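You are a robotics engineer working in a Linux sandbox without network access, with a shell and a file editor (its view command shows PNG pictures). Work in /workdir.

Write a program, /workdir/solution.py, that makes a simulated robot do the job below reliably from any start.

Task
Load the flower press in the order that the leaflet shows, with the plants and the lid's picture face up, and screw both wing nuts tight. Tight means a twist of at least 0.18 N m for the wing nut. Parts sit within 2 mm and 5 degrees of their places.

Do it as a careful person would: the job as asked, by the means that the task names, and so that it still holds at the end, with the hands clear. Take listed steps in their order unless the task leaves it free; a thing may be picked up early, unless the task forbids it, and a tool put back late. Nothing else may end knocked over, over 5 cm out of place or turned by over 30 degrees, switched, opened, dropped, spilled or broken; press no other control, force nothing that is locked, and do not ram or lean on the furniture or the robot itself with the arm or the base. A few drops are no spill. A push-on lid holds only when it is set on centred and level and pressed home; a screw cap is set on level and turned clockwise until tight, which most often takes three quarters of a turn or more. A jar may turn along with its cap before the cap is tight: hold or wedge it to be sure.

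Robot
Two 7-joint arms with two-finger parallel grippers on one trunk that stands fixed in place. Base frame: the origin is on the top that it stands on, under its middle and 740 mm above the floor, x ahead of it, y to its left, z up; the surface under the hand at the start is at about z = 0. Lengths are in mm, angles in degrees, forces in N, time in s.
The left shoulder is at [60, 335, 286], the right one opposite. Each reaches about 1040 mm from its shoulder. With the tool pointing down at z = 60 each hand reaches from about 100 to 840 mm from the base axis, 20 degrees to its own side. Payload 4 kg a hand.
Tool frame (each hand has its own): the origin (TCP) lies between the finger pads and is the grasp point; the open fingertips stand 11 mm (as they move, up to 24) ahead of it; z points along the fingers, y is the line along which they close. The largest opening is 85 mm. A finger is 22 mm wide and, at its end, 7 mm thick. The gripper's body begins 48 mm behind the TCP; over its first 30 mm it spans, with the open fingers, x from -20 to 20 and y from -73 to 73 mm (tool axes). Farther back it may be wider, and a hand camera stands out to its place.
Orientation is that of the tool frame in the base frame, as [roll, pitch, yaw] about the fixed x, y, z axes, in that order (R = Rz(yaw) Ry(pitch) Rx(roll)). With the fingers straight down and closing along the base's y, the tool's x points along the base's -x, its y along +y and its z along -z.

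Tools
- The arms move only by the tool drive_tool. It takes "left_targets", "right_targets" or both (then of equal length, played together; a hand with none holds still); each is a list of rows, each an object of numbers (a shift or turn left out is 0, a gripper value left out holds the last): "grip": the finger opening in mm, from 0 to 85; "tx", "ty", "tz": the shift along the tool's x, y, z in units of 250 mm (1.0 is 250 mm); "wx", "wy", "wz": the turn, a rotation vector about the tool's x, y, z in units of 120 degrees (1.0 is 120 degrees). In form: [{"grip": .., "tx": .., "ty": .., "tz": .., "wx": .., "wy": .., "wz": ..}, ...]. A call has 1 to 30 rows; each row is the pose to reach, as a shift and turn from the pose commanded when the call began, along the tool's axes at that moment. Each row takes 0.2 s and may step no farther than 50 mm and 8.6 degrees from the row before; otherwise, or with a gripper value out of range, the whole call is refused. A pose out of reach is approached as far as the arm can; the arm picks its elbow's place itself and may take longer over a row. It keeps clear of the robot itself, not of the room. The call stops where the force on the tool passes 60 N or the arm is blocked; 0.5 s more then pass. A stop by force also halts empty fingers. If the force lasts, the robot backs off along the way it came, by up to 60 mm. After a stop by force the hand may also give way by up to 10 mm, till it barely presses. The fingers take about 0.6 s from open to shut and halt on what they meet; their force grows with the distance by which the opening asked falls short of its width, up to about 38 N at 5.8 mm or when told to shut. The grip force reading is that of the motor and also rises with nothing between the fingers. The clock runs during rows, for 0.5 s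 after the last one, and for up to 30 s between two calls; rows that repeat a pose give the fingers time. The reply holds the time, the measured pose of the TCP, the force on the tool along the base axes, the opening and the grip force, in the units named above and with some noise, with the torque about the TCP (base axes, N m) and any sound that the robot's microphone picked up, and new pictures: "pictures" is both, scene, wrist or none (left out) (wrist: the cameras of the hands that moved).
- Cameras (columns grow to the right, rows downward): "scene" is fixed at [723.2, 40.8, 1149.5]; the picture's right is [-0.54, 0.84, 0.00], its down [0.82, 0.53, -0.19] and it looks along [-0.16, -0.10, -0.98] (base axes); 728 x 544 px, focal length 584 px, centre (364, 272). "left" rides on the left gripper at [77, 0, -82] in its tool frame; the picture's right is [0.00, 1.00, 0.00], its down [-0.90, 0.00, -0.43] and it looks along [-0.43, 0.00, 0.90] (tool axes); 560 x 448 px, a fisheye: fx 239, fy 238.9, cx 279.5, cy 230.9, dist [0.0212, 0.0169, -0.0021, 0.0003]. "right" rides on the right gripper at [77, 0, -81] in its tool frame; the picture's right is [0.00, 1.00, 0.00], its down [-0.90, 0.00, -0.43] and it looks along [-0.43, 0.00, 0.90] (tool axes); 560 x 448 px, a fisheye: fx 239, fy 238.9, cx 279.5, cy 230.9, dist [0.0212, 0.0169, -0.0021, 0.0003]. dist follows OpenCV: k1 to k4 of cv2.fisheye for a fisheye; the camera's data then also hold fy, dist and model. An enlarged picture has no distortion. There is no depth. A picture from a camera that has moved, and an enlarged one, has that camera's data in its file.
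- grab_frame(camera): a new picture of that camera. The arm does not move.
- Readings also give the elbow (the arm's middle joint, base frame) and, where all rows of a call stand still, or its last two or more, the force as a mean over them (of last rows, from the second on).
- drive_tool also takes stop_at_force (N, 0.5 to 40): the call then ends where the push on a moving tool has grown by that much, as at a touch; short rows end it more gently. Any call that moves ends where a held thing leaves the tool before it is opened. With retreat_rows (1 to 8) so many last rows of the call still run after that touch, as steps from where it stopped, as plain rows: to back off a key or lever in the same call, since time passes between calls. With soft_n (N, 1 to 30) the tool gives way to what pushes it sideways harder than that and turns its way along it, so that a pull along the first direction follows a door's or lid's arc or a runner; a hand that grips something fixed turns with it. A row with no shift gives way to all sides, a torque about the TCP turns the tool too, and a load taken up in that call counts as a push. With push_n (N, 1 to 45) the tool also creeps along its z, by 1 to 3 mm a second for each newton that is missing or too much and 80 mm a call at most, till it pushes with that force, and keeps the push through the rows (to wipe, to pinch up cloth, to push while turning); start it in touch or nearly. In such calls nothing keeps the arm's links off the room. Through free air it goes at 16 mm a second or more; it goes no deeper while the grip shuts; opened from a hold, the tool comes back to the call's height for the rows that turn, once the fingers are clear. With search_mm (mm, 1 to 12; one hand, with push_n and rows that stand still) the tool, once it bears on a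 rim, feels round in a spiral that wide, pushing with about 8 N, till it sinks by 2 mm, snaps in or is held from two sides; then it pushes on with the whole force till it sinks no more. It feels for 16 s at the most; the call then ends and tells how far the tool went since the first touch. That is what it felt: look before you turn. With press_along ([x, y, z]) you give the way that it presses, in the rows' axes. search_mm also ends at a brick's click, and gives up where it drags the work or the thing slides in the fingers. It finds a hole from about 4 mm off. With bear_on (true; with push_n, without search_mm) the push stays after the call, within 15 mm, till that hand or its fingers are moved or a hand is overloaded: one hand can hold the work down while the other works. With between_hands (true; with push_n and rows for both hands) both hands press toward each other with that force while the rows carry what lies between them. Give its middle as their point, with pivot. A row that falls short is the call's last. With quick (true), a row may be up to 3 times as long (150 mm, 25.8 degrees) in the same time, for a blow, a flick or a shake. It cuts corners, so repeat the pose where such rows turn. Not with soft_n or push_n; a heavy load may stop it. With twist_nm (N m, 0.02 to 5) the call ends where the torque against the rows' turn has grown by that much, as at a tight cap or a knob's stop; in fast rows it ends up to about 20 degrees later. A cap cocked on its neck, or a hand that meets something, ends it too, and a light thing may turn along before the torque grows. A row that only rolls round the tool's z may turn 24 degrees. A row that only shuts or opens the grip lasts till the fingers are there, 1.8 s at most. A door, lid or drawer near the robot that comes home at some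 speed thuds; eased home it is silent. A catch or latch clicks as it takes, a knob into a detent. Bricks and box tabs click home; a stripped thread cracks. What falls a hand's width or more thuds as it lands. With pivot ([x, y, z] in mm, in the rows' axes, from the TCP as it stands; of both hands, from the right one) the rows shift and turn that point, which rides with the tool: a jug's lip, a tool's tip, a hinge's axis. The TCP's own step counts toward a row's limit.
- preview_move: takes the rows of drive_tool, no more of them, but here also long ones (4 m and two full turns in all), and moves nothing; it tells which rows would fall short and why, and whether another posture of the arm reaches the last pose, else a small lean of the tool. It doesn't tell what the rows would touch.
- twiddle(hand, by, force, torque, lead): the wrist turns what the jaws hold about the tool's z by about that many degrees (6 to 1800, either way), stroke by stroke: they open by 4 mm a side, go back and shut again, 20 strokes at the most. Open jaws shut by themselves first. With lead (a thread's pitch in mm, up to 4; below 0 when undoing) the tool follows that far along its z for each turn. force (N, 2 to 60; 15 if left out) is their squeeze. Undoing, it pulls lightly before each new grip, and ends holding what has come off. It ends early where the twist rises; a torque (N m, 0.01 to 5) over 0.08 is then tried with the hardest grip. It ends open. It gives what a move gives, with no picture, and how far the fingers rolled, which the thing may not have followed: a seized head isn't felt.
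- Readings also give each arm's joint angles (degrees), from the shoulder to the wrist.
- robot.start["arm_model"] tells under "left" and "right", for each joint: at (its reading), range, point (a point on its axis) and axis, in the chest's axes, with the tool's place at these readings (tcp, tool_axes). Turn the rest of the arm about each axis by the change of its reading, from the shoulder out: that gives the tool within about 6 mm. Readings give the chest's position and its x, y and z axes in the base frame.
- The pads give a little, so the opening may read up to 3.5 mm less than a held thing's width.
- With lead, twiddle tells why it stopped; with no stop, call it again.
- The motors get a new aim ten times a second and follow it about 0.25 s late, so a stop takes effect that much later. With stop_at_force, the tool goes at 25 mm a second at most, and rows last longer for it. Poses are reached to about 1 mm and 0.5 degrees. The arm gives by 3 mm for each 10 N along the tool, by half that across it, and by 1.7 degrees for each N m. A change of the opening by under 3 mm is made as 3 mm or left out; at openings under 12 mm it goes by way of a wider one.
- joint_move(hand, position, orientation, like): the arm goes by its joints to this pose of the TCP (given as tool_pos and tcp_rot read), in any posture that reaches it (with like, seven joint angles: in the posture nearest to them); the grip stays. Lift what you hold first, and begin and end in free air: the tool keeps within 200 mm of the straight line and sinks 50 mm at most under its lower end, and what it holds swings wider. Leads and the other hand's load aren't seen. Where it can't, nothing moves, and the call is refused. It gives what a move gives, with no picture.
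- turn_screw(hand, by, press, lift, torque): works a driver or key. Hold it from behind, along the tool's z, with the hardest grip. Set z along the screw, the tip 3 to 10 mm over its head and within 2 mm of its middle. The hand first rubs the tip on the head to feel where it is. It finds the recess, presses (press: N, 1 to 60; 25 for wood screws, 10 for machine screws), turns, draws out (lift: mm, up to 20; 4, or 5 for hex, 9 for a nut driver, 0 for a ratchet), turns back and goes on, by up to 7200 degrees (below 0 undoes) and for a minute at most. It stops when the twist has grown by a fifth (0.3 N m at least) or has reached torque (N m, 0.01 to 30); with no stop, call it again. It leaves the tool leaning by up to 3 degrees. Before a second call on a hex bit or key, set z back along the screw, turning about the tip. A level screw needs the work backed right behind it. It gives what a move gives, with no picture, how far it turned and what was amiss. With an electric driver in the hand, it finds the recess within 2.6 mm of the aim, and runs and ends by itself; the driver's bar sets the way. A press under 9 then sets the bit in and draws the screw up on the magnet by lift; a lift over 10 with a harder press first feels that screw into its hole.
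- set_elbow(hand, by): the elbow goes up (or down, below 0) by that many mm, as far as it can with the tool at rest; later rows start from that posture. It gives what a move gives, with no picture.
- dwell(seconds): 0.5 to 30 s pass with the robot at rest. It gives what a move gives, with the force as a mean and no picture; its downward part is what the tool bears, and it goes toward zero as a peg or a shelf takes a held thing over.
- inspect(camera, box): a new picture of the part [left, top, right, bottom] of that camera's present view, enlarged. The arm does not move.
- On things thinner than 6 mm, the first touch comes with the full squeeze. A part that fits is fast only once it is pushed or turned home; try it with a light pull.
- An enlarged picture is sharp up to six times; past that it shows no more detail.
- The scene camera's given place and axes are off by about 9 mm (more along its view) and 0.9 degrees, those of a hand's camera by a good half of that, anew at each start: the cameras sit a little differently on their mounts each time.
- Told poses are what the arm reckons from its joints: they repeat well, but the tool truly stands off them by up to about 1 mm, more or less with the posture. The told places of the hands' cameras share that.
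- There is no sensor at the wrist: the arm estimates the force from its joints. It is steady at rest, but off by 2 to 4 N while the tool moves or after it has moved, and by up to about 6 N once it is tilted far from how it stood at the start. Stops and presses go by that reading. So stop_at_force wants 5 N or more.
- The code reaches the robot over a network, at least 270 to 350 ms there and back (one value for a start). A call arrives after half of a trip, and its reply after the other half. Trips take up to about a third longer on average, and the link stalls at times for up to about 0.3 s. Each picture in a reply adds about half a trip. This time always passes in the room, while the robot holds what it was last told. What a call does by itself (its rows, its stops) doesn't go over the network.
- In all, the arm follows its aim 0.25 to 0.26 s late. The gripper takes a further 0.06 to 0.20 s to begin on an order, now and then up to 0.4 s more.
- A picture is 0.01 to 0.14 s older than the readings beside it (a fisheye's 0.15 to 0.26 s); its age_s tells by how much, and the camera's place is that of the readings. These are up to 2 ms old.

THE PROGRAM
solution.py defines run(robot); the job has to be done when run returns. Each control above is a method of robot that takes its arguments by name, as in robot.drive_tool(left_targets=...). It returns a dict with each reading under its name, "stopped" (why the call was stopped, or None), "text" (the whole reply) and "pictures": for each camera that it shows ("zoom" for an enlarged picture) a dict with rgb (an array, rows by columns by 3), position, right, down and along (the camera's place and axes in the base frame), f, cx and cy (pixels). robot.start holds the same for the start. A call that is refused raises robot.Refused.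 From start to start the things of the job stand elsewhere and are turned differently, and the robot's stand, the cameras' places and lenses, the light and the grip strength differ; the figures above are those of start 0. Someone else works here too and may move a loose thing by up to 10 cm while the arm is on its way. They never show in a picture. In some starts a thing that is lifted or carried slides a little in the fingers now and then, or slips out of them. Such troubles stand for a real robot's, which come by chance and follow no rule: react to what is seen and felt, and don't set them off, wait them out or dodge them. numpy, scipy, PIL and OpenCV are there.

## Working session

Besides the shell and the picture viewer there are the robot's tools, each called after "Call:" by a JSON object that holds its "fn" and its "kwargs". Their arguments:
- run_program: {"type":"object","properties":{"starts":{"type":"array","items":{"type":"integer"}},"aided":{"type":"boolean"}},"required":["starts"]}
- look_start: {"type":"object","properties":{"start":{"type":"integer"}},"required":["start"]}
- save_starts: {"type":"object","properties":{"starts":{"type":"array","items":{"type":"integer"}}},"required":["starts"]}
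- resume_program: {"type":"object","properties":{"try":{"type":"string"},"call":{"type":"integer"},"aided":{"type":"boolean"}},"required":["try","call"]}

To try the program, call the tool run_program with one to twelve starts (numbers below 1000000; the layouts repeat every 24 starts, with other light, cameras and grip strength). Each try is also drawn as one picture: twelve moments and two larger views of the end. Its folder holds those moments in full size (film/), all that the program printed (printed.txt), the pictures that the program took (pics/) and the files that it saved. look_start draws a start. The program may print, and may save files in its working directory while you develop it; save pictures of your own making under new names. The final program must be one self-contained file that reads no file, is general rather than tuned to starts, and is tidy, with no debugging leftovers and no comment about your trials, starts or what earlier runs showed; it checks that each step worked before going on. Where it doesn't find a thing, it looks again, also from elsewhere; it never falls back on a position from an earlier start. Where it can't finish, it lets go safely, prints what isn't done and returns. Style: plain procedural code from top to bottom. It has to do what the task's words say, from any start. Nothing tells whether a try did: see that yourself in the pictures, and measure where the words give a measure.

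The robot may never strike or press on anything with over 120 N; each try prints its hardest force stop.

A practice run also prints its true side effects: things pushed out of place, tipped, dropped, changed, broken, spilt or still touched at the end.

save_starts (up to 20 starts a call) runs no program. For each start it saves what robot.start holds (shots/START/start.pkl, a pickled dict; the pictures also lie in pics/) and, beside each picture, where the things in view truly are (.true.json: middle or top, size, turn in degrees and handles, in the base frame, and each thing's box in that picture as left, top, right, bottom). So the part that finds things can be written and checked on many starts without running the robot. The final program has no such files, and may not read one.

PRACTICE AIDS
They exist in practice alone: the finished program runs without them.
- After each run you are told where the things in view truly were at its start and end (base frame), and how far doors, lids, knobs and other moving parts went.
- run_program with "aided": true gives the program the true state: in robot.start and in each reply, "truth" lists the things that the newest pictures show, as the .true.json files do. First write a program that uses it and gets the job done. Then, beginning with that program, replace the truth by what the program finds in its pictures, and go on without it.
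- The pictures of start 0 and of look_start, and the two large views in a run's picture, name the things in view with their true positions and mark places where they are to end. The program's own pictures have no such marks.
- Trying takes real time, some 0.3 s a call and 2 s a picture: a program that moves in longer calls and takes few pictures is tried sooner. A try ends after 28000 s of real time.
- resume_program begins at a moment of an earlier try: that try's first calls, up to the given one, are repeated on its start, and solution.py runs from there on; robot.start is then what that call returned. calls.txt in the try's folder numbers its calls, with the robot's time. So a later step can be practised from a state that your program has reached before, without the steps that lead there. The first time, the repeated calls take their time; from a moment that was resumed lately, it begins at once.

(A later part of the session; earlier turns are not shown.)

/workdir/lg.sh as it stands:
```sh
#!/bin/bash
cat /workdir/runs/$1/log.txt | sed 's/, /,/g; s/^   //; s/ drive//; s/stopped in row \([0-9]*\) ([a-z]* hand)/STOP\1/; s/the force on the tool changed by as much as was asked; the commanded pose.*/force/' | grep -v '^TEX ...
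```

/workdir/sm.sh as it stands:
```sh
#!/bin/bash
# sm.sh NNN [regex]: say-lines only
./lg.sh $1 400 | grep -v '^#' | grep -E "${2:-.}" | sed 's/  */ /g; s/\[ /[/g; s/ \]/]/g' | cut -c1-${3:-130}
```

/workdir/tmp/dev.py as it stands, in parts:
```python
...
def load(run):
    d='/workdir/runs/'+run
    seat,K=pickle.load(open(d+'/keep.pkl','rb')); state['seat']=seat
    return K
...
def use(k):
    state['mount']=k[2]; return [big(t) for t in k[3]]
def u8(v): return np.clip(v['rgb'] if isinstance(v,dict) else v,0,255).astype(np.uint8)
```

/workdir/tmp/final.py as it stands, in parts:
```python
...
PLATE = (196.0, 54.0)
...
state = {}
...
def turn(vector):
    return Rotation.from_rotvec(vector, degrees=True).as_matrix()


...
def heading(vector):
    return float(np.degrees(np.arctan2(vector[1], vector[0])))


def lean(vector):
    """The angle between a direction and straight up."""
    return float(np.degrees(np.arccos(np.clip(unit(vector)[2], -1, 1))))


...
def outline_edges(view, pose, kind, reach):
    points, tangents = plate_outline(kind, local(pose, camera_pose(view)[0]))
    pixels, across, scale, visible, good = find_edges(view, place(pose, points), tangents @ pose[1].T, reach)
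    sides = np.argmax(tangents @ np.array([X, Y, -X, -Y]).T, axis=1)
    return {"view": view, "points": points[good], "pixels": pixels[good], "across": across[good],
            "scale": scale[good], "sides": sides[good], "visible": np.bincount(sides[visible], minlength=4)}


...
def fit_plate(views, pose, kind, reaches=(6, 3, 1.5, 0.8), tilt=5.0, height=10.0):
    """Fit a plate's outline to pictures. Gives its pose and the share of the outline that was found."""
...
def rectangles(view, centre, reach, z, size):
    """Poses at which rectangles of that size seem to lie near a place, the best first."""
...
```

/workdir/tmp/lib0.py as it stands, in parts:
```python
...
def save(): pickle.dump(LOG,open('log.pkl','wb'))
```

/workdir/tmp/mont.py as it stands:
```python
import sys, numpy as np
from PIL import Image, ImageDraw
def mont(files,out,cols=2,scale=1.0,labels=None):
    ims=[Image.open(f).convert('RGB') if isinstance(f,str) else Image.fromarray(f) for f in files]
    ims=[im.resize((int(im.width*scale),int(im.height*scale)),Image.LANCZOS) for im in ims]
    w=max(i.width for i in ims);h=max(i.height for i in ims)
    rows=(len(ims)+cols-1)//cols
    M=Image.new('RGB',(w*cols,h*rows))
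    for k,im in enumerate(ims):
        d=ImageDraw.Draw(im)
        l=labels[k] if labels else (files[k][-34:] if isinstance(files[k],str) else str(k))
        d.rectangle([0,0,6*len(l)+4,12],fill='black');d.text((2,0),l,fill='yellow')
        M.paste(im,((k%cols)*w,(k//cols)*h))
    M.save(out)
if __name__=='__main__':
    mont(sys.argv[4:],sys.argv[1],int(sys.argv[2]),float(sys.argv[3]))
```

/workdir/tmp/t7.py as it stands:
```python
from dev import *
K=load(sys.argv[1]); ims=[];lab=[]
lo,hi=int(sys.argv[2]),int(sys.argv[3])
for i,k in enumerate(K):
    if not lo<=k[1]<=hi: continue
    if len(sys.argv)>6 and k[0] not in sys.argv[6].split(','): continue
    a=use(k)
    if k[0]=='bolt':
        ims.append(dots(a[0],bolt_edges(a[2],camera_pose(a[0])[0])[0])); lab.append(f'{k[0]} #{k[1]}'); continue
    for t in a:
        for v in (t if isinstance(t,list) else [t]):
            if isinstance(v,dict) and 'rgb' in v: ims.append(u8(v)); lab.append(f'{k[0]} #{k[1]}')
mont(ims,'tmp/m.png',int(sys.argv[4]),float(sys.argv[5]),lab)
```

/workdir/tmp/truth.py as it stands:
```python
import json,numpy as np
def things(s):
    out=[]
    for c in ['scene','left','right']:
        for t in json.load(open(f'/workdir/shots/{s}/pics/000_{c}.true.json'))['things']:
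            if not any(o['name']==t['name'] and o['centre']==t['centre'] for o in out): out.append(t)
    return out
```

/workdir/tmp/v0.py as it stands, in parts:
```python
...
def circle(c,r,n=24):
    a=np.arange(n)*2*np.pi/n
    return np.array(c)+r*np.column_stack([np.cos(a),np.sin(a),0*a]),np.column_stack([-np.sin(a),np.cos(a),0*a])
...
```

Call:
{"fn": "run_program", "kwargs": {"starts": [147,148,149,150,151,152,153,154,155,156,157,158]}}

```text
start 147: the program ran to its end; ended at 1349 s after 694 calls; force stops 0; side effects: none; picture: runs/046_start147/film.png
truly, at the start (base frame, mm): flower press base middle [471.0, 32.0, 30.0], turned 87.0 degrees; corrugated card middle [414.0, -226.0, 20.0], turned 94.0 degrees; daisy sheet middle [578.0, -216.0, 20.0], turned 94.0 degrees; blotter middle [333.0, -231.0, 20.0], turned 94.0 degrees; corrugated card middle [578.0, 313.0, 20.0], turned 90.0 degrees; fern sheet middle [414.0, 313.0, 20.0], turned 90.0 degrees; blotter middle [496.0, 313.0, 20.0], turned 90.0 degrees; corrugated card middle [496.0, -221.0, 20.0], turned 94.0 degrees; press lid middle [251.0, 351.0, 17.0], turned 21.0 degrees; brass washer middle [548.0, -351.0, 20.0], turned 94.0 degrees; brass washer middle [540.0, 446.0, 20.0], turned 90.0 degrees; wing nut middle [467.0, -369.0, 15.0], turned -80.0 degrees; wing nut middle [402.0, 457.0, 15.0], turned 139.0 degrees; fern sheet board middle [455.0, 340.0, 11.0], turned 90.0 degrees; daisy sheet board middle [457.0, -250.0, 11.0], turned 94.0 degrees; flower press leaflet middle [165.0, 14.0, 133.0], turned 91.0 degrees
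truly, at the end (base frame, mm): flower press base middle [472.0, 32.0, 30.0], turned 84.0 degrees; corrugated card middle [472.0, 32.0, 26.0], turned 84.0 degrees; daisy sheet middle [472.0, 33.0, 19.0], turned 84.0 degrees; blotter middle [472.0, 31.0, 22.0], turned 84.0 degrees; corrugated card middle [473.0, 33.0, 36.0], turned 84.0 degrees; fern sheet middle [472.0, 32.0, 29.0], turned 83.0 degrees; blotter middle [472.0, 31.0, 32.0], turned 83.0 degrees; corrugated card middle [472.0, 32.0, 16.0], turned 84.0 degrees; press lid middle [473.0, 33.0, 44.0], turned -96.0 degrees; brass washer middle [464.0, -49.0, 51.0], turned 93.0 degrees; brass washer middle [480.0, 113.0, 51.0], turned 88.0 degrees; wing nut middle [464.0, -49.0, 62.0], turned -153.0 degrees; wing nut middle [481.0, 114.0, 62.0], turned 78.0 degrees; fern sheet board middle [455.0, 340.0, 11.0], turned 90.0 degrees; daisy sheet board middle [457.0, -250.0, 11.0], turned 94.0 degrees
The press is loaded and both wing nuts are tight.

start 148: the program ran to its end; ended at 1673 s after 865 calls; force stops 0; side effects: none; picture: runs/046_start148/film.png
truly, at the start (base frame, mm): flower press base middle [464.0, 75.0, 30.0], turned 78.0 degrees; corrugated card middle [423.0, -233.0, 20.0], turned 91.0 degrees; daisy sheet middle [587.0, -229.0, 20.0], turned 91.0 degrees; blotter middle [341.0, -234.0, 20.0], turned 91.0 degrees; corrugated card middle [578.0, 313.0, 20.0], turned 90.0 degrees; fern sheet middle [414.0, 313.0, 20.0], turned 90.0 degrees; blotter middle [496.0, 313.0, 20.0], turned 90.0 degrees; corrugated card middle [505.0, -231.0, 20.0], turned 91.0 degrees; press lid middle [260.0, 360.0, 17.0], turned 152.0 degrees; brass washer middle [552.0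, -363.0, 20.0], turned 91.0 degrees; brass washer middle [540.0, 446.0, 20.0], turned 90.0 degrees; wing nut middle [521.0, -375.0, 16.0], turned -82.0 degrees; wing nut middle [385.0, 476.0, 9.0], turned 6.0 degrees; fern sheet board middle [455.0, 340.0, 11.0], turned 90.0 degrees; daisy sheet board middle [465.0, -259.0, 11.0], turned 91.0 degrees; flower press leaflet middle [174.0, 4.0, 133.0], turned 93.0 degrees
truly, at the end (base frame, mm): flower press base middle [438.0, 82.0, 30.0], turned 76.0 degrees; corrugated card middle [439.0, 83.0, 26.0], turned 76.0 degrees; daisy sheet middle [438.0, 82.0, 19.0], turned 76.0 degrees; blotter middle [439.0, 83.0, 22.0], turned 76.0 degrees; corrugated card middle [438.0, 82.0, 36.0], turned 76.0 degrees; fern sheet middle [438.0, 82.0, 29.0], turned 76.0 degrees; blotter middle [438.0, 83.0, 32.0], turned 75.0 degrees; corrugated card middle [439.0, 83.0, 16.0], turned 76.0 degrees; press lid middle [437.0, 82.0, 44.0], turned 76.0 degrees; brass washer middle [418.0, 2.0, 51.0], turned 93.0 degrees; brass washer middle [458.0, 161.0, 51.0], turned 89.0 degrees; wing nut middle [418.0, 2.0, 62.0], turned -64.0 degrees; wing nut middle [458.0, 161.0, 62.0], turned 70.0 degrees; fern sheet board middle [455.0, 340.0, 11.0], turned 90.0 degrees; daisy sheet board middle [465.0, -259.0, 11.0], turned 91.0 degrees
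The press is loaded and both wing nuts are tight.

start 149: the program ran to its end; ended at 1404 s after 745 calls; force stops 0; side effects: none; picture: runs/046_start149/film.png
truly, at the start (base frame, mm): flower press base middle [460.0, -13.0, 30.0], turned 59.0 degrees; corrugated card middle [473.0, -270.0, 20.0], turned 94.0 degrees; daisy sheet middle [637.0, -260.0, 20.0], turned 94.0 degrees; blotter middle [391.0, -276.0, 20.0], turned 94.0 degrees; corrugated card middle [632.0, 271.0, 20.0], turned 91.0 degrees; fern sheet middle [468.0, 268.0, 20.0], turned 91.0 degrees; blotter middle [550.0, 270.0, 20.0], turned 91.0 degrees; corrugated card middle [555.0, -265.0, 20.0], turned 94.0 degrees; press lid middle [318.0, 299.0, 18.0], turned -13.0 degrees; brass washer middle [607.0, -395.0, 20.0], turned 94.0 degrees; brass washer middle [592.0, 404.0, 20.0], turned 91.0 degrees; wing nut middle [568.0, -421.0, 16.0], turned 76.0 degrees; wing nut middle [497.0, 417.0, 15.0], turned 93.0 degrees; fern sheet board middle [509.0, 296.0, 11.0], turned 91.0 degrees; flower press leaflet middle [212.0, 13.0, 133.0], turned 96.0 degrees; daisy sheet board middle [516.0, -295.0, 11.0], turned 94.0 degrees
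truly, at the end (base frame, mm): flower press base middle [462.0, -15.0, 30.0], turned 57.0 degrees; corrugated card middle [461.0, -15.0, 16.0], turned 57.0 degrees; daisy sheet middle [461.0, -15.0, 19.0], turned 57.0 degrees; blotter middle [462.0, -15.0, 22.0], turned 57.0 degrees; corrugated card middle [462.0, -14.0, 36.0], turned 57.0 degrees; fern sheet middle [462.0, -14.0, 29.0], turned 56.0 degrees; blotter middle [462.0, -15.0, 32.0], turned 56.0 degrees; corrugated card middle [461.0, -15.0, 26.0], turned 57.0 degrees; press lid middle [462.0, -14.0, 44.0], turned -123.0 degrees; brass washer middle [417.0, -83.0, 51.0], turned 94.0 degrees; brass washer middle [506.0, 55.0, 51.0], turned 90.0 degrees; wing nut middle [417.0, -83.0, 62.0], turned -161.0 degrees; wing nut middle [507.0, 54.0, 62.0], turned 68.0 degrees; fern sheet board middle [509.0, 296.0, 11.0], turned 91.0 degrees; daisy sheet board middle [516.0, -295.0, 11.0], turned 94.0 degrees
The press is loaded and both wing nuts are tight.

start 150: the program ran to its end; ended at 1539 s after 812 calls; force stops 0; side effects: none; picture: runs/046_start150/film.png
truly, at the start (base frame, mm): flower press base middle [445.0, -56.0, 30.0], turned 70.0 degrees; corrugated card middle [424.0, -327.0, 20.0], turned 96.0 degrees; daisy sheet middle [587.0, -309.0, 20.0], turned 96.0 degrees; blotter middle [342.0, -336.0, 20.0], turned 96.0 degrees; corrugated card middle [578.0, 213.0, 20.0], turned 90.0 degrees; fern sheet middle [414.0, 213.0, 20.0], turned 90.0 degrees; blotter middle [496.0, 213.0, 20.0], turned 90.0 degrees; corrugated card middle [505.0, -318.0, 20.0], turned 96.0 degrees; press lid middle [332.0, 213.0, 24.0], turned 90.0 degrees; brass washer middle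 [563.0, -446.0, 20.0], turned 96.0 degrees; brass washer middle [540.0, 346.0, 20.0], turned 90.0 degrees; wing nut middle [497.0, -473.0, 15.0], turned -76.0 degrees; wing nut middle [424.0, 359.0, 16.0], turned -97.0 degrees; daisy sheet board middle [467.0, -350.0, 11.0], turned 96.0 degrees; fern sheet board middle [455.0, 240.0, 11.0], turned 90.0 degrees; flower press leaflet middle [180.0, -32.0, 133.0], turned 89.0 degrees
truly, at the end (base frame, mm): flower press base middle [448.0, -56.0, 30.0], turned 69.0 degrees; corrugated card middle [448.0, -55.0, 16.0], turned 68.0 degrees; daisy sheet middle [449.0, -55.0, 19.0], turned 68.0 degrees; blotter middle [448.0, -55.0, 22.0], turned 68.0 degrees; corrugated card middle [448.0, -56.0, 36.0], turned 69.0 degrees; fern sheet middle [448.0, -56.0, 29.0], turned 68.0 degrees; blotter middle [447.0, -56.0, 32.0], turned 68.0 degrees; corrugated card middle [448.0, -55.0, 26.0], turned 68.0 degrees; press lid middle [448.0, -55.0, 44.0], turned 69.0 degrees; brass washer middle [419.0, -132.0, 51.0], turned 97.0 degrees; brass washer middle [477.0, 21.0, 51.0], turned 90.0 degrees; wing nut middle [418.0, -132.0, 62.0], turned 40.0 degrees; wing nut middle [478.0, 21.0, 62.0], turned 77.0 degrees; daisy sheet board middle [467.0, -350.0, 11.0], turned 96.0 degrees; fern sheet board middle [455.0, 241.0, 11.0], turned 90.0 degrees
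The press is loaded and both wing nuts are tight.

start 151: the program ran to its end; ended at 1678 s after 895 calls; force stops 0; side effects: none; picture: runs/046_start151/film.png
truly, at the start (base frame, mm): flower press base middle [442.0, 71.0, 30.0], turned 108.0 degrees; corrugated card middle [422.0, -234.0, 20.0], turned 88.0 degrees; daisy sheet middle [586.0, -240.0, 20.0], turned 88.0 degrees; blotter middle [340.0, -231.0, 20.0], turned 88.0 degrees; corrugated card middle [578.0, 313.0, 20.0], turned 90.0 degrees; fern sheet middle [414.0, 313.0, 20.0], turned 90.0 degrees; blotter middle [496.0, 313.0, 20.0], turned 90.0 degrees; corrugated card middle [504.0, -237.0, 20.0], turned 88.0 degrees; press lid middle [253.0, 367.0, 17.0], turned -19.0 degrees; brass washer middle [544.0, -371.0, 20.0], turned 88.0 degrees; brass washer middle [540.0, 446.0, 20.0], turned 90.0 degrees; wing nut middle [469.0, -369.0, 19.0], turned 178.0 degrees; wing nut middle [387.0, 458.0, 15.0], turned -147.0 degrees; fern sheet board middle [455.0, 340.0, 11.0], turned 90.0 degrees; daisy sheet board middle [462.0, -263.0, 11.0], turned 88.0 degrees; flower press leaflet middle [170.0, 32.0, 133.0], turned 90.0 degrees
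truly, at the end (base frame, mm): flower press base middle [416.0, 62.0, 30.0], turned 106.0 degrees; corrugated card middle [416.0, 62.0, 16.0], turned 106.0 degrees; daisy sheet middle [416.0, 62.0, 19.0], turned 106.0 degrees; blotter middle [415.0, 62.0, 22.0], turned 106.0 degrees; corrugated card middle [416.0, 63.0, 36.0], turned 106.0 degrees; fern sheet middle [417.0, 62.0, 29.0], turned 106.0 degrees; blotter middle [417.0, 61.0, 32.0], turned 105.0 degrees; corrugated card middle [416.0, 61.0, 26.0], turned 106.0 degrees; press lid middle [416.0, 63.0, 44.0], turned -74.0 degrees; brass washer middle [439.0, -17.0, 51.0], turned 86.0 degrees; brass washer middle [393.0, 141.0, 51.0], turned 88.0 degrees; wing nut middle [439.0, -17.0, 62.0], turned 43.0 degrees; wing nut middle [394.0, 141.0, 62.0], turned 72.0 degrees; fern sheet board middle [455.0, 340.0, 11.0], turned 90.0 degrees; daisy sheet board middle [462.0, -263.0, 11.0], turned 88.0 degrees
The press is loaded and both wing nuts are tight.

start 152: the program ran to its end; ended at 1344 s after 741 calls; force stops 0; side effects: none; picture: runs/046_start152/film.png
truly, at the start (base frame, mm): flower press base middle [466.0, -3.0, 30.0], turned 115.0 degrees; corrugated card middle [468.0, -292.0, 20.0], turned 92.0 degrees; daisy sheet middle [632.0, -287.0, 20.0], turned 92.0 degrees; blotter middle [386.0, -295.0, 20.0], turned 92.0 degrees; corrugated card middle [631.0, 260.0, 20.0], turned 88.0 degrees; fern sheet middle [467.0, 266.0, 20.0], turned 88.0 degrees; blotter middle [549.0, 263.0, 20.0], turned 88.0 degrees; corrugated card middle [550.0, -290.0, 20.0], turned 92.0 degrees; press lid middle [396.0, 267.0, 24.0], turned 88.0 degrees; brass washer middle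 [598.0, -421.0, 20.0], turned 92.0 degrees; brass washer middle [598.0, 394.0, 20.0], turned 88.0 degrees; wing nut middle [549.0, -420.0, 16.0], turned 41.0 degrees; wing nut middle [432.0, 415.0, 15.0], turned -21.0 degrees; fern sheet board middle [509.0, 291.0, 11.0], turned 88.0 degrees; flower press leaflet middle [214.0, -42.0, 133.0], turned 90.0 degrees; daisy sheet board middle [510.0, -318.0, 11.0], turned 92.0 degrees
truly, at the end (base frame, mm): flower press base middle [470.0, -5.0, 30.0], turned 113.0 degrees; corrugated card middle [471.0, -5.0, 16.0], turned 113.0 degrees; daisy sheet middle [470.0, -5.0, 19.0], turned 113.0 degrees; blotter middle [470.0, -5.0, 22.0], turned 113.0 degrees; corrugated card middle [470.0, -5.0, 36.0], turned 113.0 degrees; fern sheet middle [470.0, -5.0, 29.0], turned 112.0 degrees; blotter middle [469.0, -6.0, 32.0], turned 113.0 degrees; corrugated card middle [471.0, -5.0, 26.0], turned 113.0 degrees; press lid middle [469.0, -4.0, 44.0], turned 113.0 degrees; brass washer middle [502.0, -81.0, 51.0], turned 90.0 degrees; brass washer middle [438.0, 70.0, 51.0], turned 81.0 degrees; wing nut middle [502.0, -80.0, 62.0], turned -145.0 degrees; wing nut middle [438.0, 71.0, 62.0], turned 76.0 degrees; daisy sheet board middle [509.0, -318.0, 11.0], turned 92.0 degrees; fern sheet board middle [509.0, 291.0, 11.0], turned 88.0 degrees
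The press is loaded and both wing nuts are tight.

start 153: the program ran to its end; ended at 773 s after 331 calls; force stops 0; side effects: none; picture: runs/046_start153/film.png
truly, at the start (base frame, mm): flower press base middle [480.0, -22.0, 30.0], turned 91.0 degrees; corrugated card middle [464.0, -263.0, 20.0], turned 90.0 degrees; daisy sheet middle [628.0, -263.0, 20.0], turned 90.0 degrees; blotter middle [382.0, -263.0, 20.0], turned 90.0 degrees; corrugated card middle [633.0, 265.0, 20.0], turned 93.0 degrees; fern sheet middle [469.0, 257.0, 20.0], turned 93.0 degrees; blotter middle [551.0, 261.0, 20.0], turned 93.0 degrees; corrugated card middle [546.0, -263.0, 20.0], turned 90.0 degrees; press lid middle [402.0, 205.0, 24.0], turned -97.0 degrees; brass washer middle [590.0, -396.0, 20.0], turned 90.0 degrees; brass washer middle [589.0, 396.0, 20.0], turned 93.0 degrees; wing nut middle [481.0, -398.0, 16.0], turned 33.0 degrees; wing nut middle [492.0, 407.0, 16.0], turned 101.0 degrees; fern sheet board middle [509.0, 286.0, 11.0], turned 93.0 degrees; flower press leaflet middle [211.0, 39.0, 133.0], turned 85.0 degrees; daisy sheet board middle [505.0, -290.0, 11.0], turned 90.0 degrees
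truly, at the end (base frame, mm): flower press base middle [480.0, -22.0, 30.0], turned 91.0 degrees; corrugated card middle [481.0, -23.0, 16.0], turned 91.0 degrees; daisy sheet middle [480.0, -22.0, 20.0], turned 91.0 degrees; blotter middle [382.0, -263.0, 20.0], turned 90.0 degrees; corrugated card middle [633.0, 265.0, 20.0], turned 93.0 degrees; fern sheet middle [469.0, 257.0, 20.0], turned 93.0 degrees; blotter middle [551.0, 261.0, 20.0], turned 93.0 degrees; corrugated card middle [546.0, -263.0, 20.0], turned 90.0 degrees; press lid middle [402.0, 205.0, 24.0], turned -97.0 degrees; brass washer middle [590.0, -396.0, 20.0], turned 90.0 degrees; brass washer middle [589.0, 396.0, 20.0], turned 93.0 degrees; wing nut middle [479.0, -399.0, 15.0], turned 33.0 degrees; wing nut middle [492.0, 407.0, 16.0], turned 101.0 degrees; daisy sheet board middle [505.0, -290.0, 11.0], turned 90.0 degrees; fern sheet board middle [509.0, 286.0, 11.0], turned 93.0 degrees
Not done: daisy, blotter, card, fern, blotter, card, lid, left washer, right washer, left nut, right nut, last check of the nuts.

start 154: the program ran to its end; ended at 1567 s after 822 calls; force stops 0; side effects: none; picture: runs/046_start154/film.png
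truly, at the start (base frame, mm): flower press base middle [443.0, -34.0, 30.0], turned 84.0 degrees; corrugated card middle [415.0, -304.0, 20.0], turned 88.0 degrees; daisy sheet middle [579.0, -309.0, 20.0], turned 88.0 degrees; blotter middle [333.0, -301.0, 20.0], turned 88.0 degrees; corrugated card middle [585.0, 229.0, 20.0], turned 94.0 degrees; fern sheet middle [421.0, 217.0, 20.0], turned 94.0 degrees; blotter middle [503.0, 223.0, 20.0], turned 94.0 degrees; corrugated card middle [497.0, -307.0, 20.0], turned 88.0 degrees; press lid middle [340.0, 211.0, 24.0], turned 94.0 degrees; brass washer middle [537.0, -441.0, 20.0], turned 88.0 degrees; brass washer middle [538.0, 359.0, 20.0], turned 94.0 degrees; wing nut middle [462.0, -438.0, 19.0], turned 178.0 degrees; wing nut middle [461.0, 384.0, 8.0], turned 74.0 degrees; daisy sheet board middle [456.0, -332.0, 11.0], turned 88.0 degrees; fern sheet board middle [460.0, 247.0, 11.0], turned 94.0 degrees; flower press leaflet middle [168.0, -48.0, 133.0], turned 90.0 degrees
truly, at the end (base frame, mm): flower press base middle [416.0, -30.0, 30.0], turned 83.0 degrees; corrugated card middle [415.0, -31.0, 16.0], turned 83.0 degrees; daisy sheet middle [415.0, -30.0, 19.0], turned 83.0 degrees; blotter middle [415.0, -30.0, 22.0], turned 83.0 degrees; corrugated card middle [416.0, -30.0, 36.0], turned 83.0 degrees; fern sheet middle [416.0, -30.0, 29.0], turned 83.0 degrees; blotter middle [414.0, -31.0, 32.0], turned 83.0 degrees; corrugated card middle [415.0, -30.0, 26.0], turned 83.0 degrees; press lid middle [416.0, -31.0, 44.0], turned 83.0 degrees; brass washer middle [405.0, -112.0, 51.0], turned 86.0 degrees; brass washer middle [426.0, 51.0, 51.0], turned 94.0 degrees; wing nut middle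 [405.0, -111.0, 62.0], turned 20.0 degrees; wing nut middle [426.0, 51.0, 62.0], turned 76.0 degrees; daisy sheet board middle [456.0, -334.0, 11.0], turned 88.0 degrees; fern sheet board middle [460.0, 247.0, 11.0], turned 94.0 degrees
The press is loaded and both wing nuts are tight.

start 155: the program ran to its end; ended at 1729 s after 884 calls; force stops 0; side effects: none; picture: runs/046_start155/film.png
truly, at the start (base frame, mm): flower press base middle [468.0, 36.0, 30.0], turned 68.0 degrees; corrugated card middle [425.0, -227.0, 20.0], turned 92.0 degrees; daisy sheet middle [589.0, -222.0, 20.0], turned 92.0 degrees; blotter middle [344.0, -230.0, 20.0], turned 92.0 degrees; corrugated card middle [576.0, 311.0, 20.0], turned 89.0 degrees; fern sheet middle [412.0, 314.0, 20.0], turned 89.0 degrees; blotter middle [494.0, 313.0, 20.0], turned 89.0 degrees; corrugated card middle [507.0, -224.0, 20.0], turned 92.0 degrees; press lid middle [255.0, 354.0, 17.0], turned 27.0 degrees; brass washer middle [556.0, -356.0, 20.0], turned 92.0 degrees; brass washer middle [540.0, 445.0, 20.0], turned 89.0 degrees; wing nut middle [508.0, -355.0, 16.0], turned 96.0 degrees; wing nut middle [479.0, 445.0, 15.0], turned 29.0 degrees; daisy sheet board middle [467.0, -253.0, 11.0], turned 92.0 degrees; fern sheet board middle [453.0, 340.0, 11.0], turned 89.0 degrees; flower press leaflet middle [163.0, 30.0, 133.0], turned 88.0 degrees
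truly, at the end (base frame, mm): flower press base middle [467.0, 37.0, 30.0], turned 66.0 degrees; corrugated card middle [467.0, 38.0, 26.0], turned 66.0 degrees; daisy sheet middle [466.0, 38.0, 19.0], turned 66.0 degrees; blotter middle [467.0, 38.0, 22.0], turned 66.0 degrees; corrugated card middle [467.0, 37.0, 36.0], turned 66.0 degrees; fern sheet middle [467.0, 38.0, 29.0], turned 65.0 degrees; blotter middle [467.0, 38.0, 32.0], turned 66.0 degrees; corrugated card middle [467.0, 38.0, 16.0], turned 66.0 degrees; press lid middle [467.0, 37.0, 44.0], turned -114.0 degrees; brass washer middle [434.0, -38.0, 51.0], turned 96.0 degrees; brass washer middle [500.0, 111.0, 51.0], turned 36.0 degrees; wing nut middle [433.0, -38.0, 62.0], turned -153.0 degrees; wing nut middle [500.0, 112.0, 62.0], turned 75.0 degrees; fern sheet board middle [453.0, 340.0, 11.0], turned 89.0 degrees; daisy sheet board middle [467.0, -253.0, 11.0], turned 92.0 degrees
The press is loaded and both wing nuts are tight.

start 156: the program ran to its end; ended at 1502 s after 791 calls; force stops 0; side effects: none; picture: runs/046_start156/film.png
truly, at the start (base frame, mm): flower press base middle [480.0, -43.0, 30.0], turned 84.0 degrees; corrugated card middle [424.0, -319.0, 20.0], turned 91.0 degrees; daisy sheet middle [588.0, -314.0, 20.0], turned 91.0 degrees; blotter middle [342.0, -321.0, 20.0], turned 91.0 degrees; corrugated card middle [581.0, 214.0, 20.0], turned 90.0 degrees; fern sheet middle [417.0, 216.0, 20.0], turned 90.0 degrees; blotter middle [499.0, 215.0, 20.0], turned 90.0 degrees; corrugated card middle [506.0, -316.0, 20.0], turned 91.0 degrees; press lid middle [261.0, 247.0, 17.0], turned 22.0 degrees; brass washer middle [553.0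, -448.0, 20.0], turned 91.0 degrees; brass washer middle [544.0, 348.0, 20.0], turned 90.0 degrees; wing nut middle [425.0, -497.0, 6.0], turned -11.0 degrees; wing nut middle [416.0, 356.0, 15.0], turned -92.0 degrees; fern sheet board middle [458.0, 242.0, 11.0], turned 90.0 degrees; daisy sheet board middle [466.0, -344.0, 11.0], turned 91.0 degrees; flower press leaflet middle [171.0, -49.0, 133.0], turned 94.0 degrees
truly, at the end (base frame, mm): flower press base middle [452.0, -40.0, 30.0], turned 82.0 degrees; corrugated card middle [452.0, -40.0, 26.0], turned 82.0 degrees; daisy sheet middle [452.0, -40.0, 19.0], turned 82.0 degrees; blotter middle [451.0, -40.0, 22.0], turned 82.0 degrees; corrugated card middle [451.0, -40.0, 35.0], turned 82.0 degrees; fern sheet middle [451.0, -40.0, 29.0], turned 83.0 degrees; blotter middle [451.0, -40.0, 32.0], turned 82.0 degrees; corrugated card middle [452.0, -41.0, 16.0], turned 82.0 degrees; press lid middle [451.0, -40.0, 43.0], turned -98.0 degrees; brass washer middle [440.0, -122.0, 51.0], turned 90.0 degrees; brass washer middle [462.0, 41.0, 51.0], turned 87.0 degrees; wing nut middle [441.0, -121.0, 62.0], turned -22.0 degrees; wing nut middle [463.0, 41.0, 62.0], turned 47.0 degrees; daisy sheet board middle [466.0, -344.0, 11.0], turned 91.0 degrees; fern sheet board middle [458.0, 243.0, 11.0], turned 89.0 degrees
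The press is loaded and both wing nuts are tight.

start 157: the program ran to its end; ended at 1443 s after 764 calls; force stops 0; side effects: none; picture: runs/046_start157/film.png
truly, at the start (base frame, mm): flower press base middle [498.0, 7.0, 30.0], turned 114.0 degrees; corrugated card middle [476.0, -254.0, 20.0], turned 85.0 degrees; daisy sheet middle [639.0, -270.0, 20.0], turned 85.0 degrees; blotter middle [394.0, -247.0, 20.0], turned 85.0 degrees; corrugated card middle [624.0, 294.0, 20.0], turned 90.0 degrees; fern sheet middle [460.0, 293.0, 20.0], turned 90.0 degrees; blotter middle [542.0, 294.0, 20.0], turned 90.0 degrees; corrugated card middle [557.0, -262.0, 20.0], turned 85.0 degrees; press lid middle [327.0, 323.0, 19.0], turned 167.0 degrees; brass washer middle [589.0, -399.0, 20.0], turned 85.0 degrees; brass washer middle [585.0, 427.0, 20.0], turned 90.0 degrees; wing nut middle [536.0, -401.0, 16.0], turned 56.0 degrees; wing nut middle [553.0, 422.0, 15.0], turned -56.0 degrees; daisy sheet board middle [514.0, -285.0, 11.0], turned 85.0 degrees; fern sheet board middle [501.0, 320.0, 11.0], turned 90.0 degrees; flower press leaflet middle [220.0, -40.0, 133.0], turned 89.0 degrees
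truly, at the end (base frame, mm): flower press base middle [499.0, 9.0, 30.0], turned 113.0 degrees; corrugated card middle [499.0, 9.0, 16.0], turned 112.0 degrees; daisy sheet middle [499.0, 8.0, 19.0], turned 112.0 degrees; blotter middle [499.0, 9.0, 22.0], turned 112.0 degrees; corrugated card middle [499.0, 10.0, 36.0], turned 113.0 degrees; fern sheet middle [498.0, 9.0, 29.0], turned 113.0 degrees; blotter middle [499.0, 10.0, 32.0], turned 112.0 degrees; corrugated card middle [499.0, 8.0, 26.0], turned 112.0 degrees; press lid middle [499.0, 9.0, 44.0], turned 113.0 degrees; brass washer middle [530.0, -67.0, 51.0], turned 82.0 degrees; brass washer middle [468.0, 85.0, 51.0], turned 88.0 degrees; wing nut middle [530.0, -67.0, 62.0], turned -154.0 degrees; wing nut middle [467.0, 85.0, 62.0], turned 76.0 degrees; fern sheet board middle [500.0, 321.0, 11.0], turned 90.0 degrees; daisy sheet board middle [514.0, -285.0, 11.0], turned 85.0 degrees
The press is loaded and both wing nuts are tight.

start 158: the program ran to its end; ended at 1733 s after 900 calls; force stops 0; side effects: none; picture: runs/046_start158/film.png
truly, at the start (base frame, mm): flower press base middle [453.0, 89.0, 30.0], turned 121.0 degrees; corrugated card middle [414.0, -220.0, 20.0], turned 91.0 degrees; daisy sheet middle [578.0, -217.0, 20.0], turned 91.0 degrees; blotter middle [332.0, -221.0, 20.0], turned 91.0 degrees; corrugated card middle [584.0, 325.0, 20.0], turned 91.0 degrees; fern sheet middle [420.0, 321.0, 20.0], turned 91.0 degrees; blotter middle [502.0, 323.0, 20.0], turned 91.0 degrees; corrugated card middle [496.0, -218.0, 20.0], turned 91.0 degrees; press lid middle [255.0, 333.0, 17.0], turned -15.0 degrees; brass washer middle [542.0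, -351.0, 20.0], turned 91.0 degrees; brass washer middle [543.0, 457.0, 20.0], turned 91.0 degrees; wing nut middle [606.0, -385.0, 6.0], turned -32.0 degrees; wing nut middle [500.0, 449.0, 15.0], turned 13.0 degrees; fern sheet board middle [460.0, 349.0, 11.0], turned 91.0 degrees; daisy sheet board middle [455.0, -246.0, 11.0], turned 91.0 degrees; flower press leaflet middle [168.0, 45.0, 133.0], turned 90.0 degrees
truly, at the end (base frame, mm): flower press base middle [433.0, 76.0, 30.0], turned 120.0 degrees; corrugated card middle [433.0, 76.0, 16.0], turned 119.0 degrees; daisy sheet middle [433.0, 77.0, 19.0], turned 120.0 degrees; blotter middle [434.0, 76.0, 32.0], turned 119.0 degrees; corrugated card middle [433.0, 76.0, 26.0], turned 120.0 degrees; fern sheet middle [432.0, 77.0, 29.0], turned 120.0 degrees; blotter middle [433.0, 77.0, 22.0], turned 119.0 degrees; corrugated card middle [434.0, 76.0, 36.0], turned 120.0 degrees; press lid middle [433.0, 77.0, 44.0], turned -60.0 degrees; brass washer middle [474.0, 5.0, 51.0], turned 90.0 degrees; brass washer middle [393.0, 148.0, 51.0], turned 89.0 degrees; wing nut middle [474.0, 5.0, 62.0], turned 27.0 degrees; wing nut middle [393.0, 147.0, 62.0], turned 84.0 degrees; fern sheet board middle [461.0, 349.0, 11.0], turned 91.0 degrees; daisy sheet board middle [455.0, -246.0, 11.0], turned 91.0 degrees
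The press is loaded and both wing nuts are tight.
```

```bash
cd /workdir; cp -r parts tmp/parts_046; ./sm.sh 046_start153 . 120 | sed -n 22,75p
```

```text
[66 110s] bolt [0.48 -0.31 0.] 0.79
[66 110s] spacing 163.89
[69 110s] held card [9.02 -0.43 18.89] [0.26 -2.83 -0.05] 0.96
[77 122s] held card [9.16 -0.74 18.78] [-0.12 -2.75 0.] 0.96
[77 122s] entered True
[77 122s] ends [51.79 51.94]
[81 129s] seated card card
[82 129s] bolt [0.51 0.11 0.] 0.68
[83 129s] bolt [0.11 0.2 0.] 0.79
[86 134s] close daisy [627.92 -263.75 20.53] 89.99 0.78 1.0
[86 134s] grasp [627.72 -271.74 34.88] 89.99 0.78 30.35
[93 144s] between 6.95 [0.41 0.03 0.55] 1.0
[97 151s] bolt [0.38 0.12 0.] 0.71
[99 154s] bolt [0.24 0.01 -0.] 0.74
[99 154s] spacing 163.89
[102 154s] held daisy [7.95 -0.54 19.8] [-0.25 -3.72 -0.08] 1.0
[109 166s] FAILED to thread daisy
[114 172s] plate daisy [481.46 -22.94 19.91] 91.16 2.92
[115 172s] plate card [545.15 -261.86 26.68] 90.2 1.14
[116 172s] plate lid [402.62 205.11 29.53] 82.78 1.24
[117 172s] plate blotter [382.94 -263.08 23.33] 90.02 0.55
[118 172s] plate fern [471.54 252.45 15.58] 93.82 3.89
[126 203s] plate daisy [481.08 -20.71 21.28] 91.24 0.8
[127 203s] plate lid [402.31 205.2 32.66] 82.92 0.98
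[128 203s] plate card [547.49 -261.92 22.45] 90.2 0.72
[129 203s] plate blotter [383.36 -262.73 20.07] 90.13 0.44
[130 203s] plate fern [470.25 250.67 20.84] 93.89 3.56
[131 203s] plate blotter [552.46 254.52 21.69] 94.7 3.93
[138 233s] plate daisy [481.08 -20.3 21.09] 91.14 0.72
[139 233s] plate lid [402.25 205.55 32.47] 82.94 0.95
[140 233s] plate card [547.67 -261.89 22.23] 90.13 0.09
[141 233s] plate blotter [383.46 -262.35 20.32] 90.15 0.45
[142 233s] plate fern [470.28 251.09 20.58] 93.92 3.65
[149 264s] plate daisy [481.46 -20.71 20.16] 91.21 2.44
[150 264s] plate lid [402.26 206.02 31.61] 82.92 0.84
[151 264s] plate card [547.72 -262.25 21.77] 90.11 0.13
[152 264s] plate blotter [383.38 -262.23 20.62] 90.13 0.53
[153 264s] plate fern [470.39 251.39 20.] 93.94 3.72
[160 296s] plate daisy [481.14 -20.58 21.35] 91.21 1.0
[161 296s] plate lid [402.31 205.32 32.7] 82.94 0.96
[162 296s] plate card [547.88 -262.15 22.02] 90.09 0.19
[163 296s] plate blotter [383.51 -262.6 20.19] 90.17 0.66
[164 296s] plate fern [470.3 250.83 20.82] 93.94 3.59
[171 328s] plate daisy [481.25 -20.88 20.81] 91.25 1.27
[172 328s] plate lid [402.29 205.87 31.74] 82.93 0.86
[173 328s] plate card [547.66 -262.12 22.03] 90.09 0.13
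[174 328s] plate blotter [383.45 -262.54 19.94] 90.14 0.47
[175 328s] plate fern [470.4 251.07 20.28] 93.92 3.68
[182 359s] plate daisy [481.35 -21.03 20.51] 91.35 2.41
[183 359s] plate lid [402.19 205.31 32.54] 82.95 1.02
[184 359s] plate card [547. -261.35 23.36] 90.22 0.3
[185 359s] plate blotter [383.37 -262.8 19.94] 90.16 0.33
[186 359s] plate fern [470.17 250.82 20.63] 93.93 3.6
[193 391s] plate daisy [480.89 -20.08 21.24] 91.09 1.17
```

```bash
cd /workdir && ./lg.sh 046_start153 200 | awk '/held daisy/{f=1} f{print; n++} n>16{exit}' | sed 's/  */ /g' | cut -c1-190; python3 - <<'E'
import sys; sys.path.insert(0,'/workdir/tmp')
from dev import *
K=load('046_start153'); print([(k[0],k[1]) for k in K if 100<=k[1]<=140])
E
python3 tmp/t7.py 046_start153 102 126 5 0.5
```

```text
[102 154s] held daisy [ 7.95 -0.54 19.8 ] [-0.25 -3.72 -0.08] 1.0
#103 r [481.5,-33.9,93.7] [-179.6,-3.7,90.8] F[-0.8,0.7,1.1] M[-0.12,-0.02,-0.22] w54.0/18.9 J[23,41,-16,91,9,48,49] 
#104 r [481.9,-33.5,85.2] [-179.6,-3.6,90.8] F[-0.8,0.6,0.6] M[-0.12,-0.06,-0.07] w54.0/19.0 J[24,42,-15,91,10,47,49] 
#105 r [481.0,-32.9,85.2] [-179.6,-3.6,90.8] F[-0.9,0.6,0.9] M[-0.14,0.0,0.02] w54.0/19.0 J[24,42,-15,91,10,46,49] 
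#106 r [481.0,-33.0,85.3] [-180.0,-4.0,90.8] F[-0.7,1.0,0.8] M[-0.18,-0.08,0.06] w54.0/18.8 J[24,42,-16,92,10,46,49] 
#107 r [482.6,-32.8,85.4] [-179.6,-3.6,90.8] F[-0.5,1.6,0.7] M[-0.16,0.05,-0.05] w54.0/18.7 J[24,42,-15,91,10,47,49] 
#108 r [481.9,-32.1,85.1] [-179.6,-3.6,90.8] F[-0.2,1.7,0.7] M[-0.15,0.12,-0.06] w54.0/19.2 J[24,42,-15,91,10,47,49] 
#109 r [482.0,-32.3,76.6] [-180.0,-4.0,90.8] F[0.8,0.9,1.2] M[-0.14,0.16,-0.06] w50.4/0.0 J[24,42,-15,92,10,45,49] {'stop_at_force': 6} STOP4: the held thing left the tool; the commanded pos
[109 166s] FAILED to thread daisy
#110 r [482.4,2.8,214.2] [-180.0,0.0,175.2] F[-0.9,-0.3,2.6] M[0.16,-0.06,0.01] w85.2/0.0 J[18,40,-38,74,25,74,119] 
#112 r [482.2,-67.4,214.6] [179.9,0.1,175.0] F[-0.6,-1.0,0.4] M[0.2,-0.04,-0.26] w85.2/0.0 J[8,36,-40,83,23,70,124] 
[114 172s] plate daisy [481.46 -22.94 19.91] 91.16 2.92
[115 172s] plate card [ 545.15 -261.86 26.68] 90.2 1.14
[116 172s] plate lid [402.62 205.11 29.53] 82.78 1.24
[117 172s] plate blotter [ 382.94 -263.08 23.33] 90.02 0.55
[118 172s] plate fern [471.54 252.45 15.58] 93.82 3.89
#119 r [440.1,-450.0,230.1] [-180.0,-0.1,110.1] F[-1.4,0.4,0.1] M[0.03,-0.04,-0.05] w85.2/0.0 J[-35,19,-23,101,8,62,120] 
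[('held', 102), ('survey', 113), ('kind', 114), ('kind', 115), ('kind', 116), ('kind', 117), ('kind', 118), ('hover', 121), ('survey', 125), ('kind', 126), ('kind', 127), ('kind', 128), ('kind', 129), ('kind', 130), ('kind', 131), ('hover', 133), ('survey', 137), ('kind', 138), ('kind', 139), ('kind', 140)]
```

View /workdir/tmp/m.png

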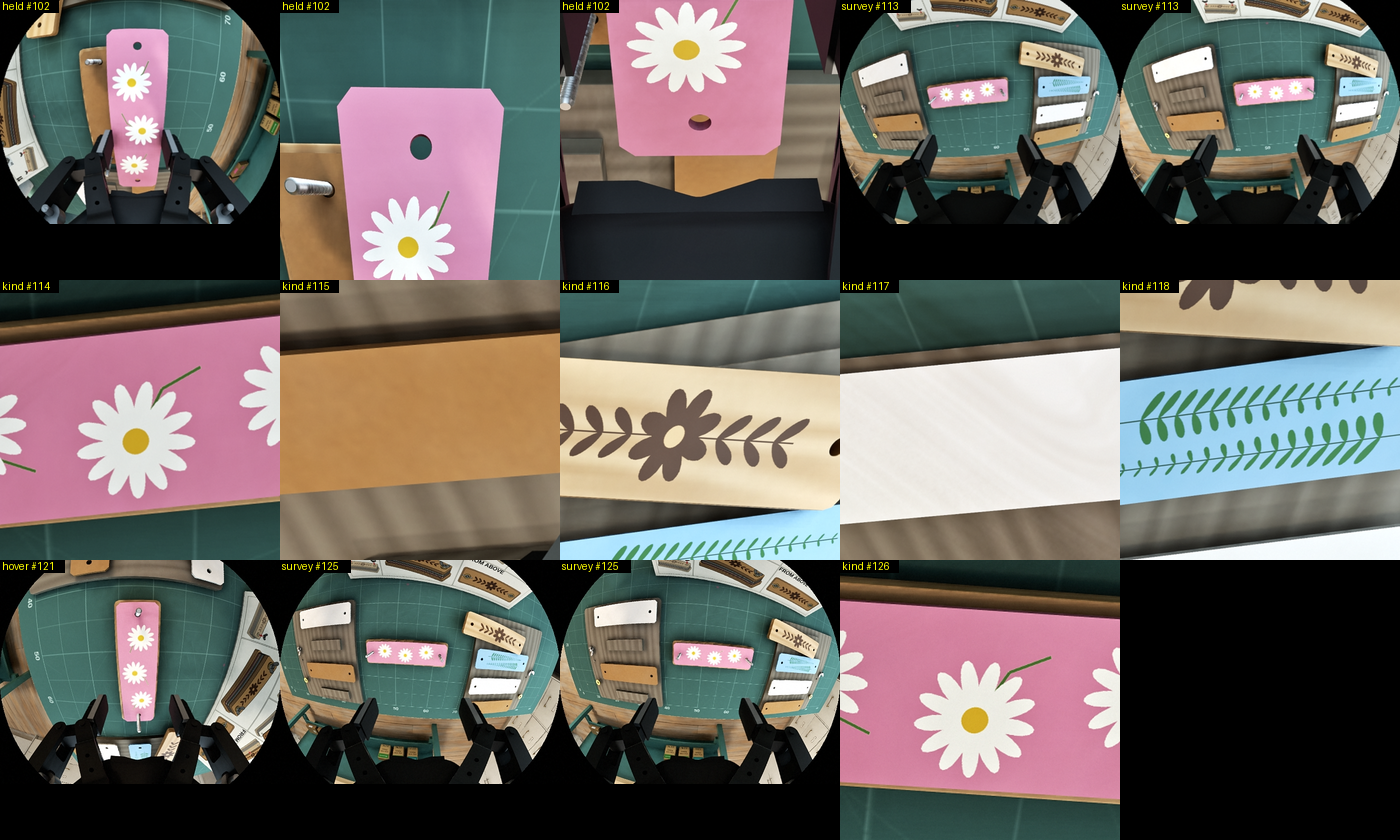

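```bash
cd /workdir/tmp && grep -n "hover" ../parts/70_stack.py; cat > t11.py <<'E'
from dev import *
K=load('046_start153')
state['press']=(np.array([480.5,-22,14.]),turn(91*Z)); state['stack']=['card']
ims=[]
for k in [k for k in K if k[0]=='hover' and k[1]>110][:2]:
    a=use(k); view=a[0]; pose=a[1] if len(a)>1 else None
    print(k[1],[type(t) for t in a])
    pose=(np.array([481.46,-22.94,19.91]),turn(91.16*Z))
    gs=[pose]+[g for z in (21,7) for g in rectangles(view,pose[0],130,z,PLATE)]
    for g in gs:
        for r in ((8,5,3,1.5),(3,1.5)):
            p,s=fit_plate([view],g,'card',r); print(g[0],r,p[0],round(heading(p[1][:,0]),1),round(lean(p[1][:,2]),1),round(s,2))
    p,s=fit_plate([view],pose,'card',(3,1.5))
    e=outline_edges(view,p,'card',1.5); img=u8(view).copy()
    big_=cv2.resize(img,None,fx=3,fy=3,interpolation=cv2.INTER_CUBIC)
    for u in e['pixels']: cv2.circle(big_,(int(3*u[0]+1),int(3*u[1]+1)),1,(0,0,255),-1)
    ims.append(big_[180:1050,620:1050])
Image.fromarray(np.hstack(ims)).save('m.png')
E
python3 t11.py
```

```text
90:        keep("hover", view, pose)
121 [<class 'dict'>, <class 'tuple'>]
[481.46 -22.94  19.91] (8, 5, 3, 1.5) [480.11 -21.76  20.01] 91.5 0.7 0.21
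[481.46 -22.94  19.91] (3, 1.5) [480.08 -21.94  20.  ] 91.5 0.3 0.23
[481.39 -20.94  21.  ] (8, 5, 3, 1.5) [479.96 -22.87  20.72] 91.5 0.3 0.21
[481.39 -20.94  21.  ] (3, 1.5) [480.19 -20.12  18.79] 91.4 0.5 0.26
[479.46  27.06  21.  ] (8, 5, 3, 1.5) [480.17  26.25  24.69] 91.5 2.5 0.47
[479.46  27.06  21.  ] (3, 1.5) [478.69  28.38  20.6 ] 91.4 0.7 0.26
[478.69  -1.02   7.  ] (8, 5, 3, 1.5) [483.65  -2.84  -9.13] 91.3 2.6 0.37
[478.69  -1.02   7.  ] (3, 1.5) [478.69  -1.02   7.  ] 92.0 0.0 0.0
[479.46 -52.94   7.  ] (8, 5, 3, 1.5) [481.68 -75.89  19.8 ] 89.9 11.3 0.52
[479.46 -52.94   7.  ] (3, 1.5) [480.2  -55.79   5.38] 90.5 7.3 0.11
133 [<class 'dict'>, <class 'tuple'>]
[481.46 -22.94  19.91] (8, 5, 3, 1.5) [480.72 -19.83  23.18] 91.6 2.4 0.13
[481.46 -22.94  19.91] (3, 1.5) [481.64 -19.77  23.35] 90.9 2.4 0.16
[481.39 -20.94  21.  ] (8, 5, 3, 1.5) [479.78 -23.95  20.64] 91.4 0.2 0.21
[481.39 -20.94  21.  ] (3, 1.5) [479.77 -24.36  20.64] 91.5 0.5 0.23
[479.46  27.06  21.  ] (8, 5, 3, 1.5) [480.02  26.49  24.26] 91.4 2.1 0.52
[479.46  27.06  21.  ] (3, 1.5) [478.5   26.49  21.3 ] 91.4 1.4 0.53
[480.51 -52.99   7.  ] (8, 5, 3, 1.5) [481.37 -42.64 -17.22] 91.6 3.1 0.06
[480.51 -52.99   7.  ] (3, 1.5) [478.64 -50.63   5.58] 92.2 5.0 0.09
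[478.69  -1.02   7.  ] (8, 5, 3, 1.5) [483.31  -2.91  -5.58] 91.4 4.9 0.34
[478.69  -1.02   7.  ] (3, 1.5) [477.98  -0.89   4.25] 95.0 3.2 0.13
```

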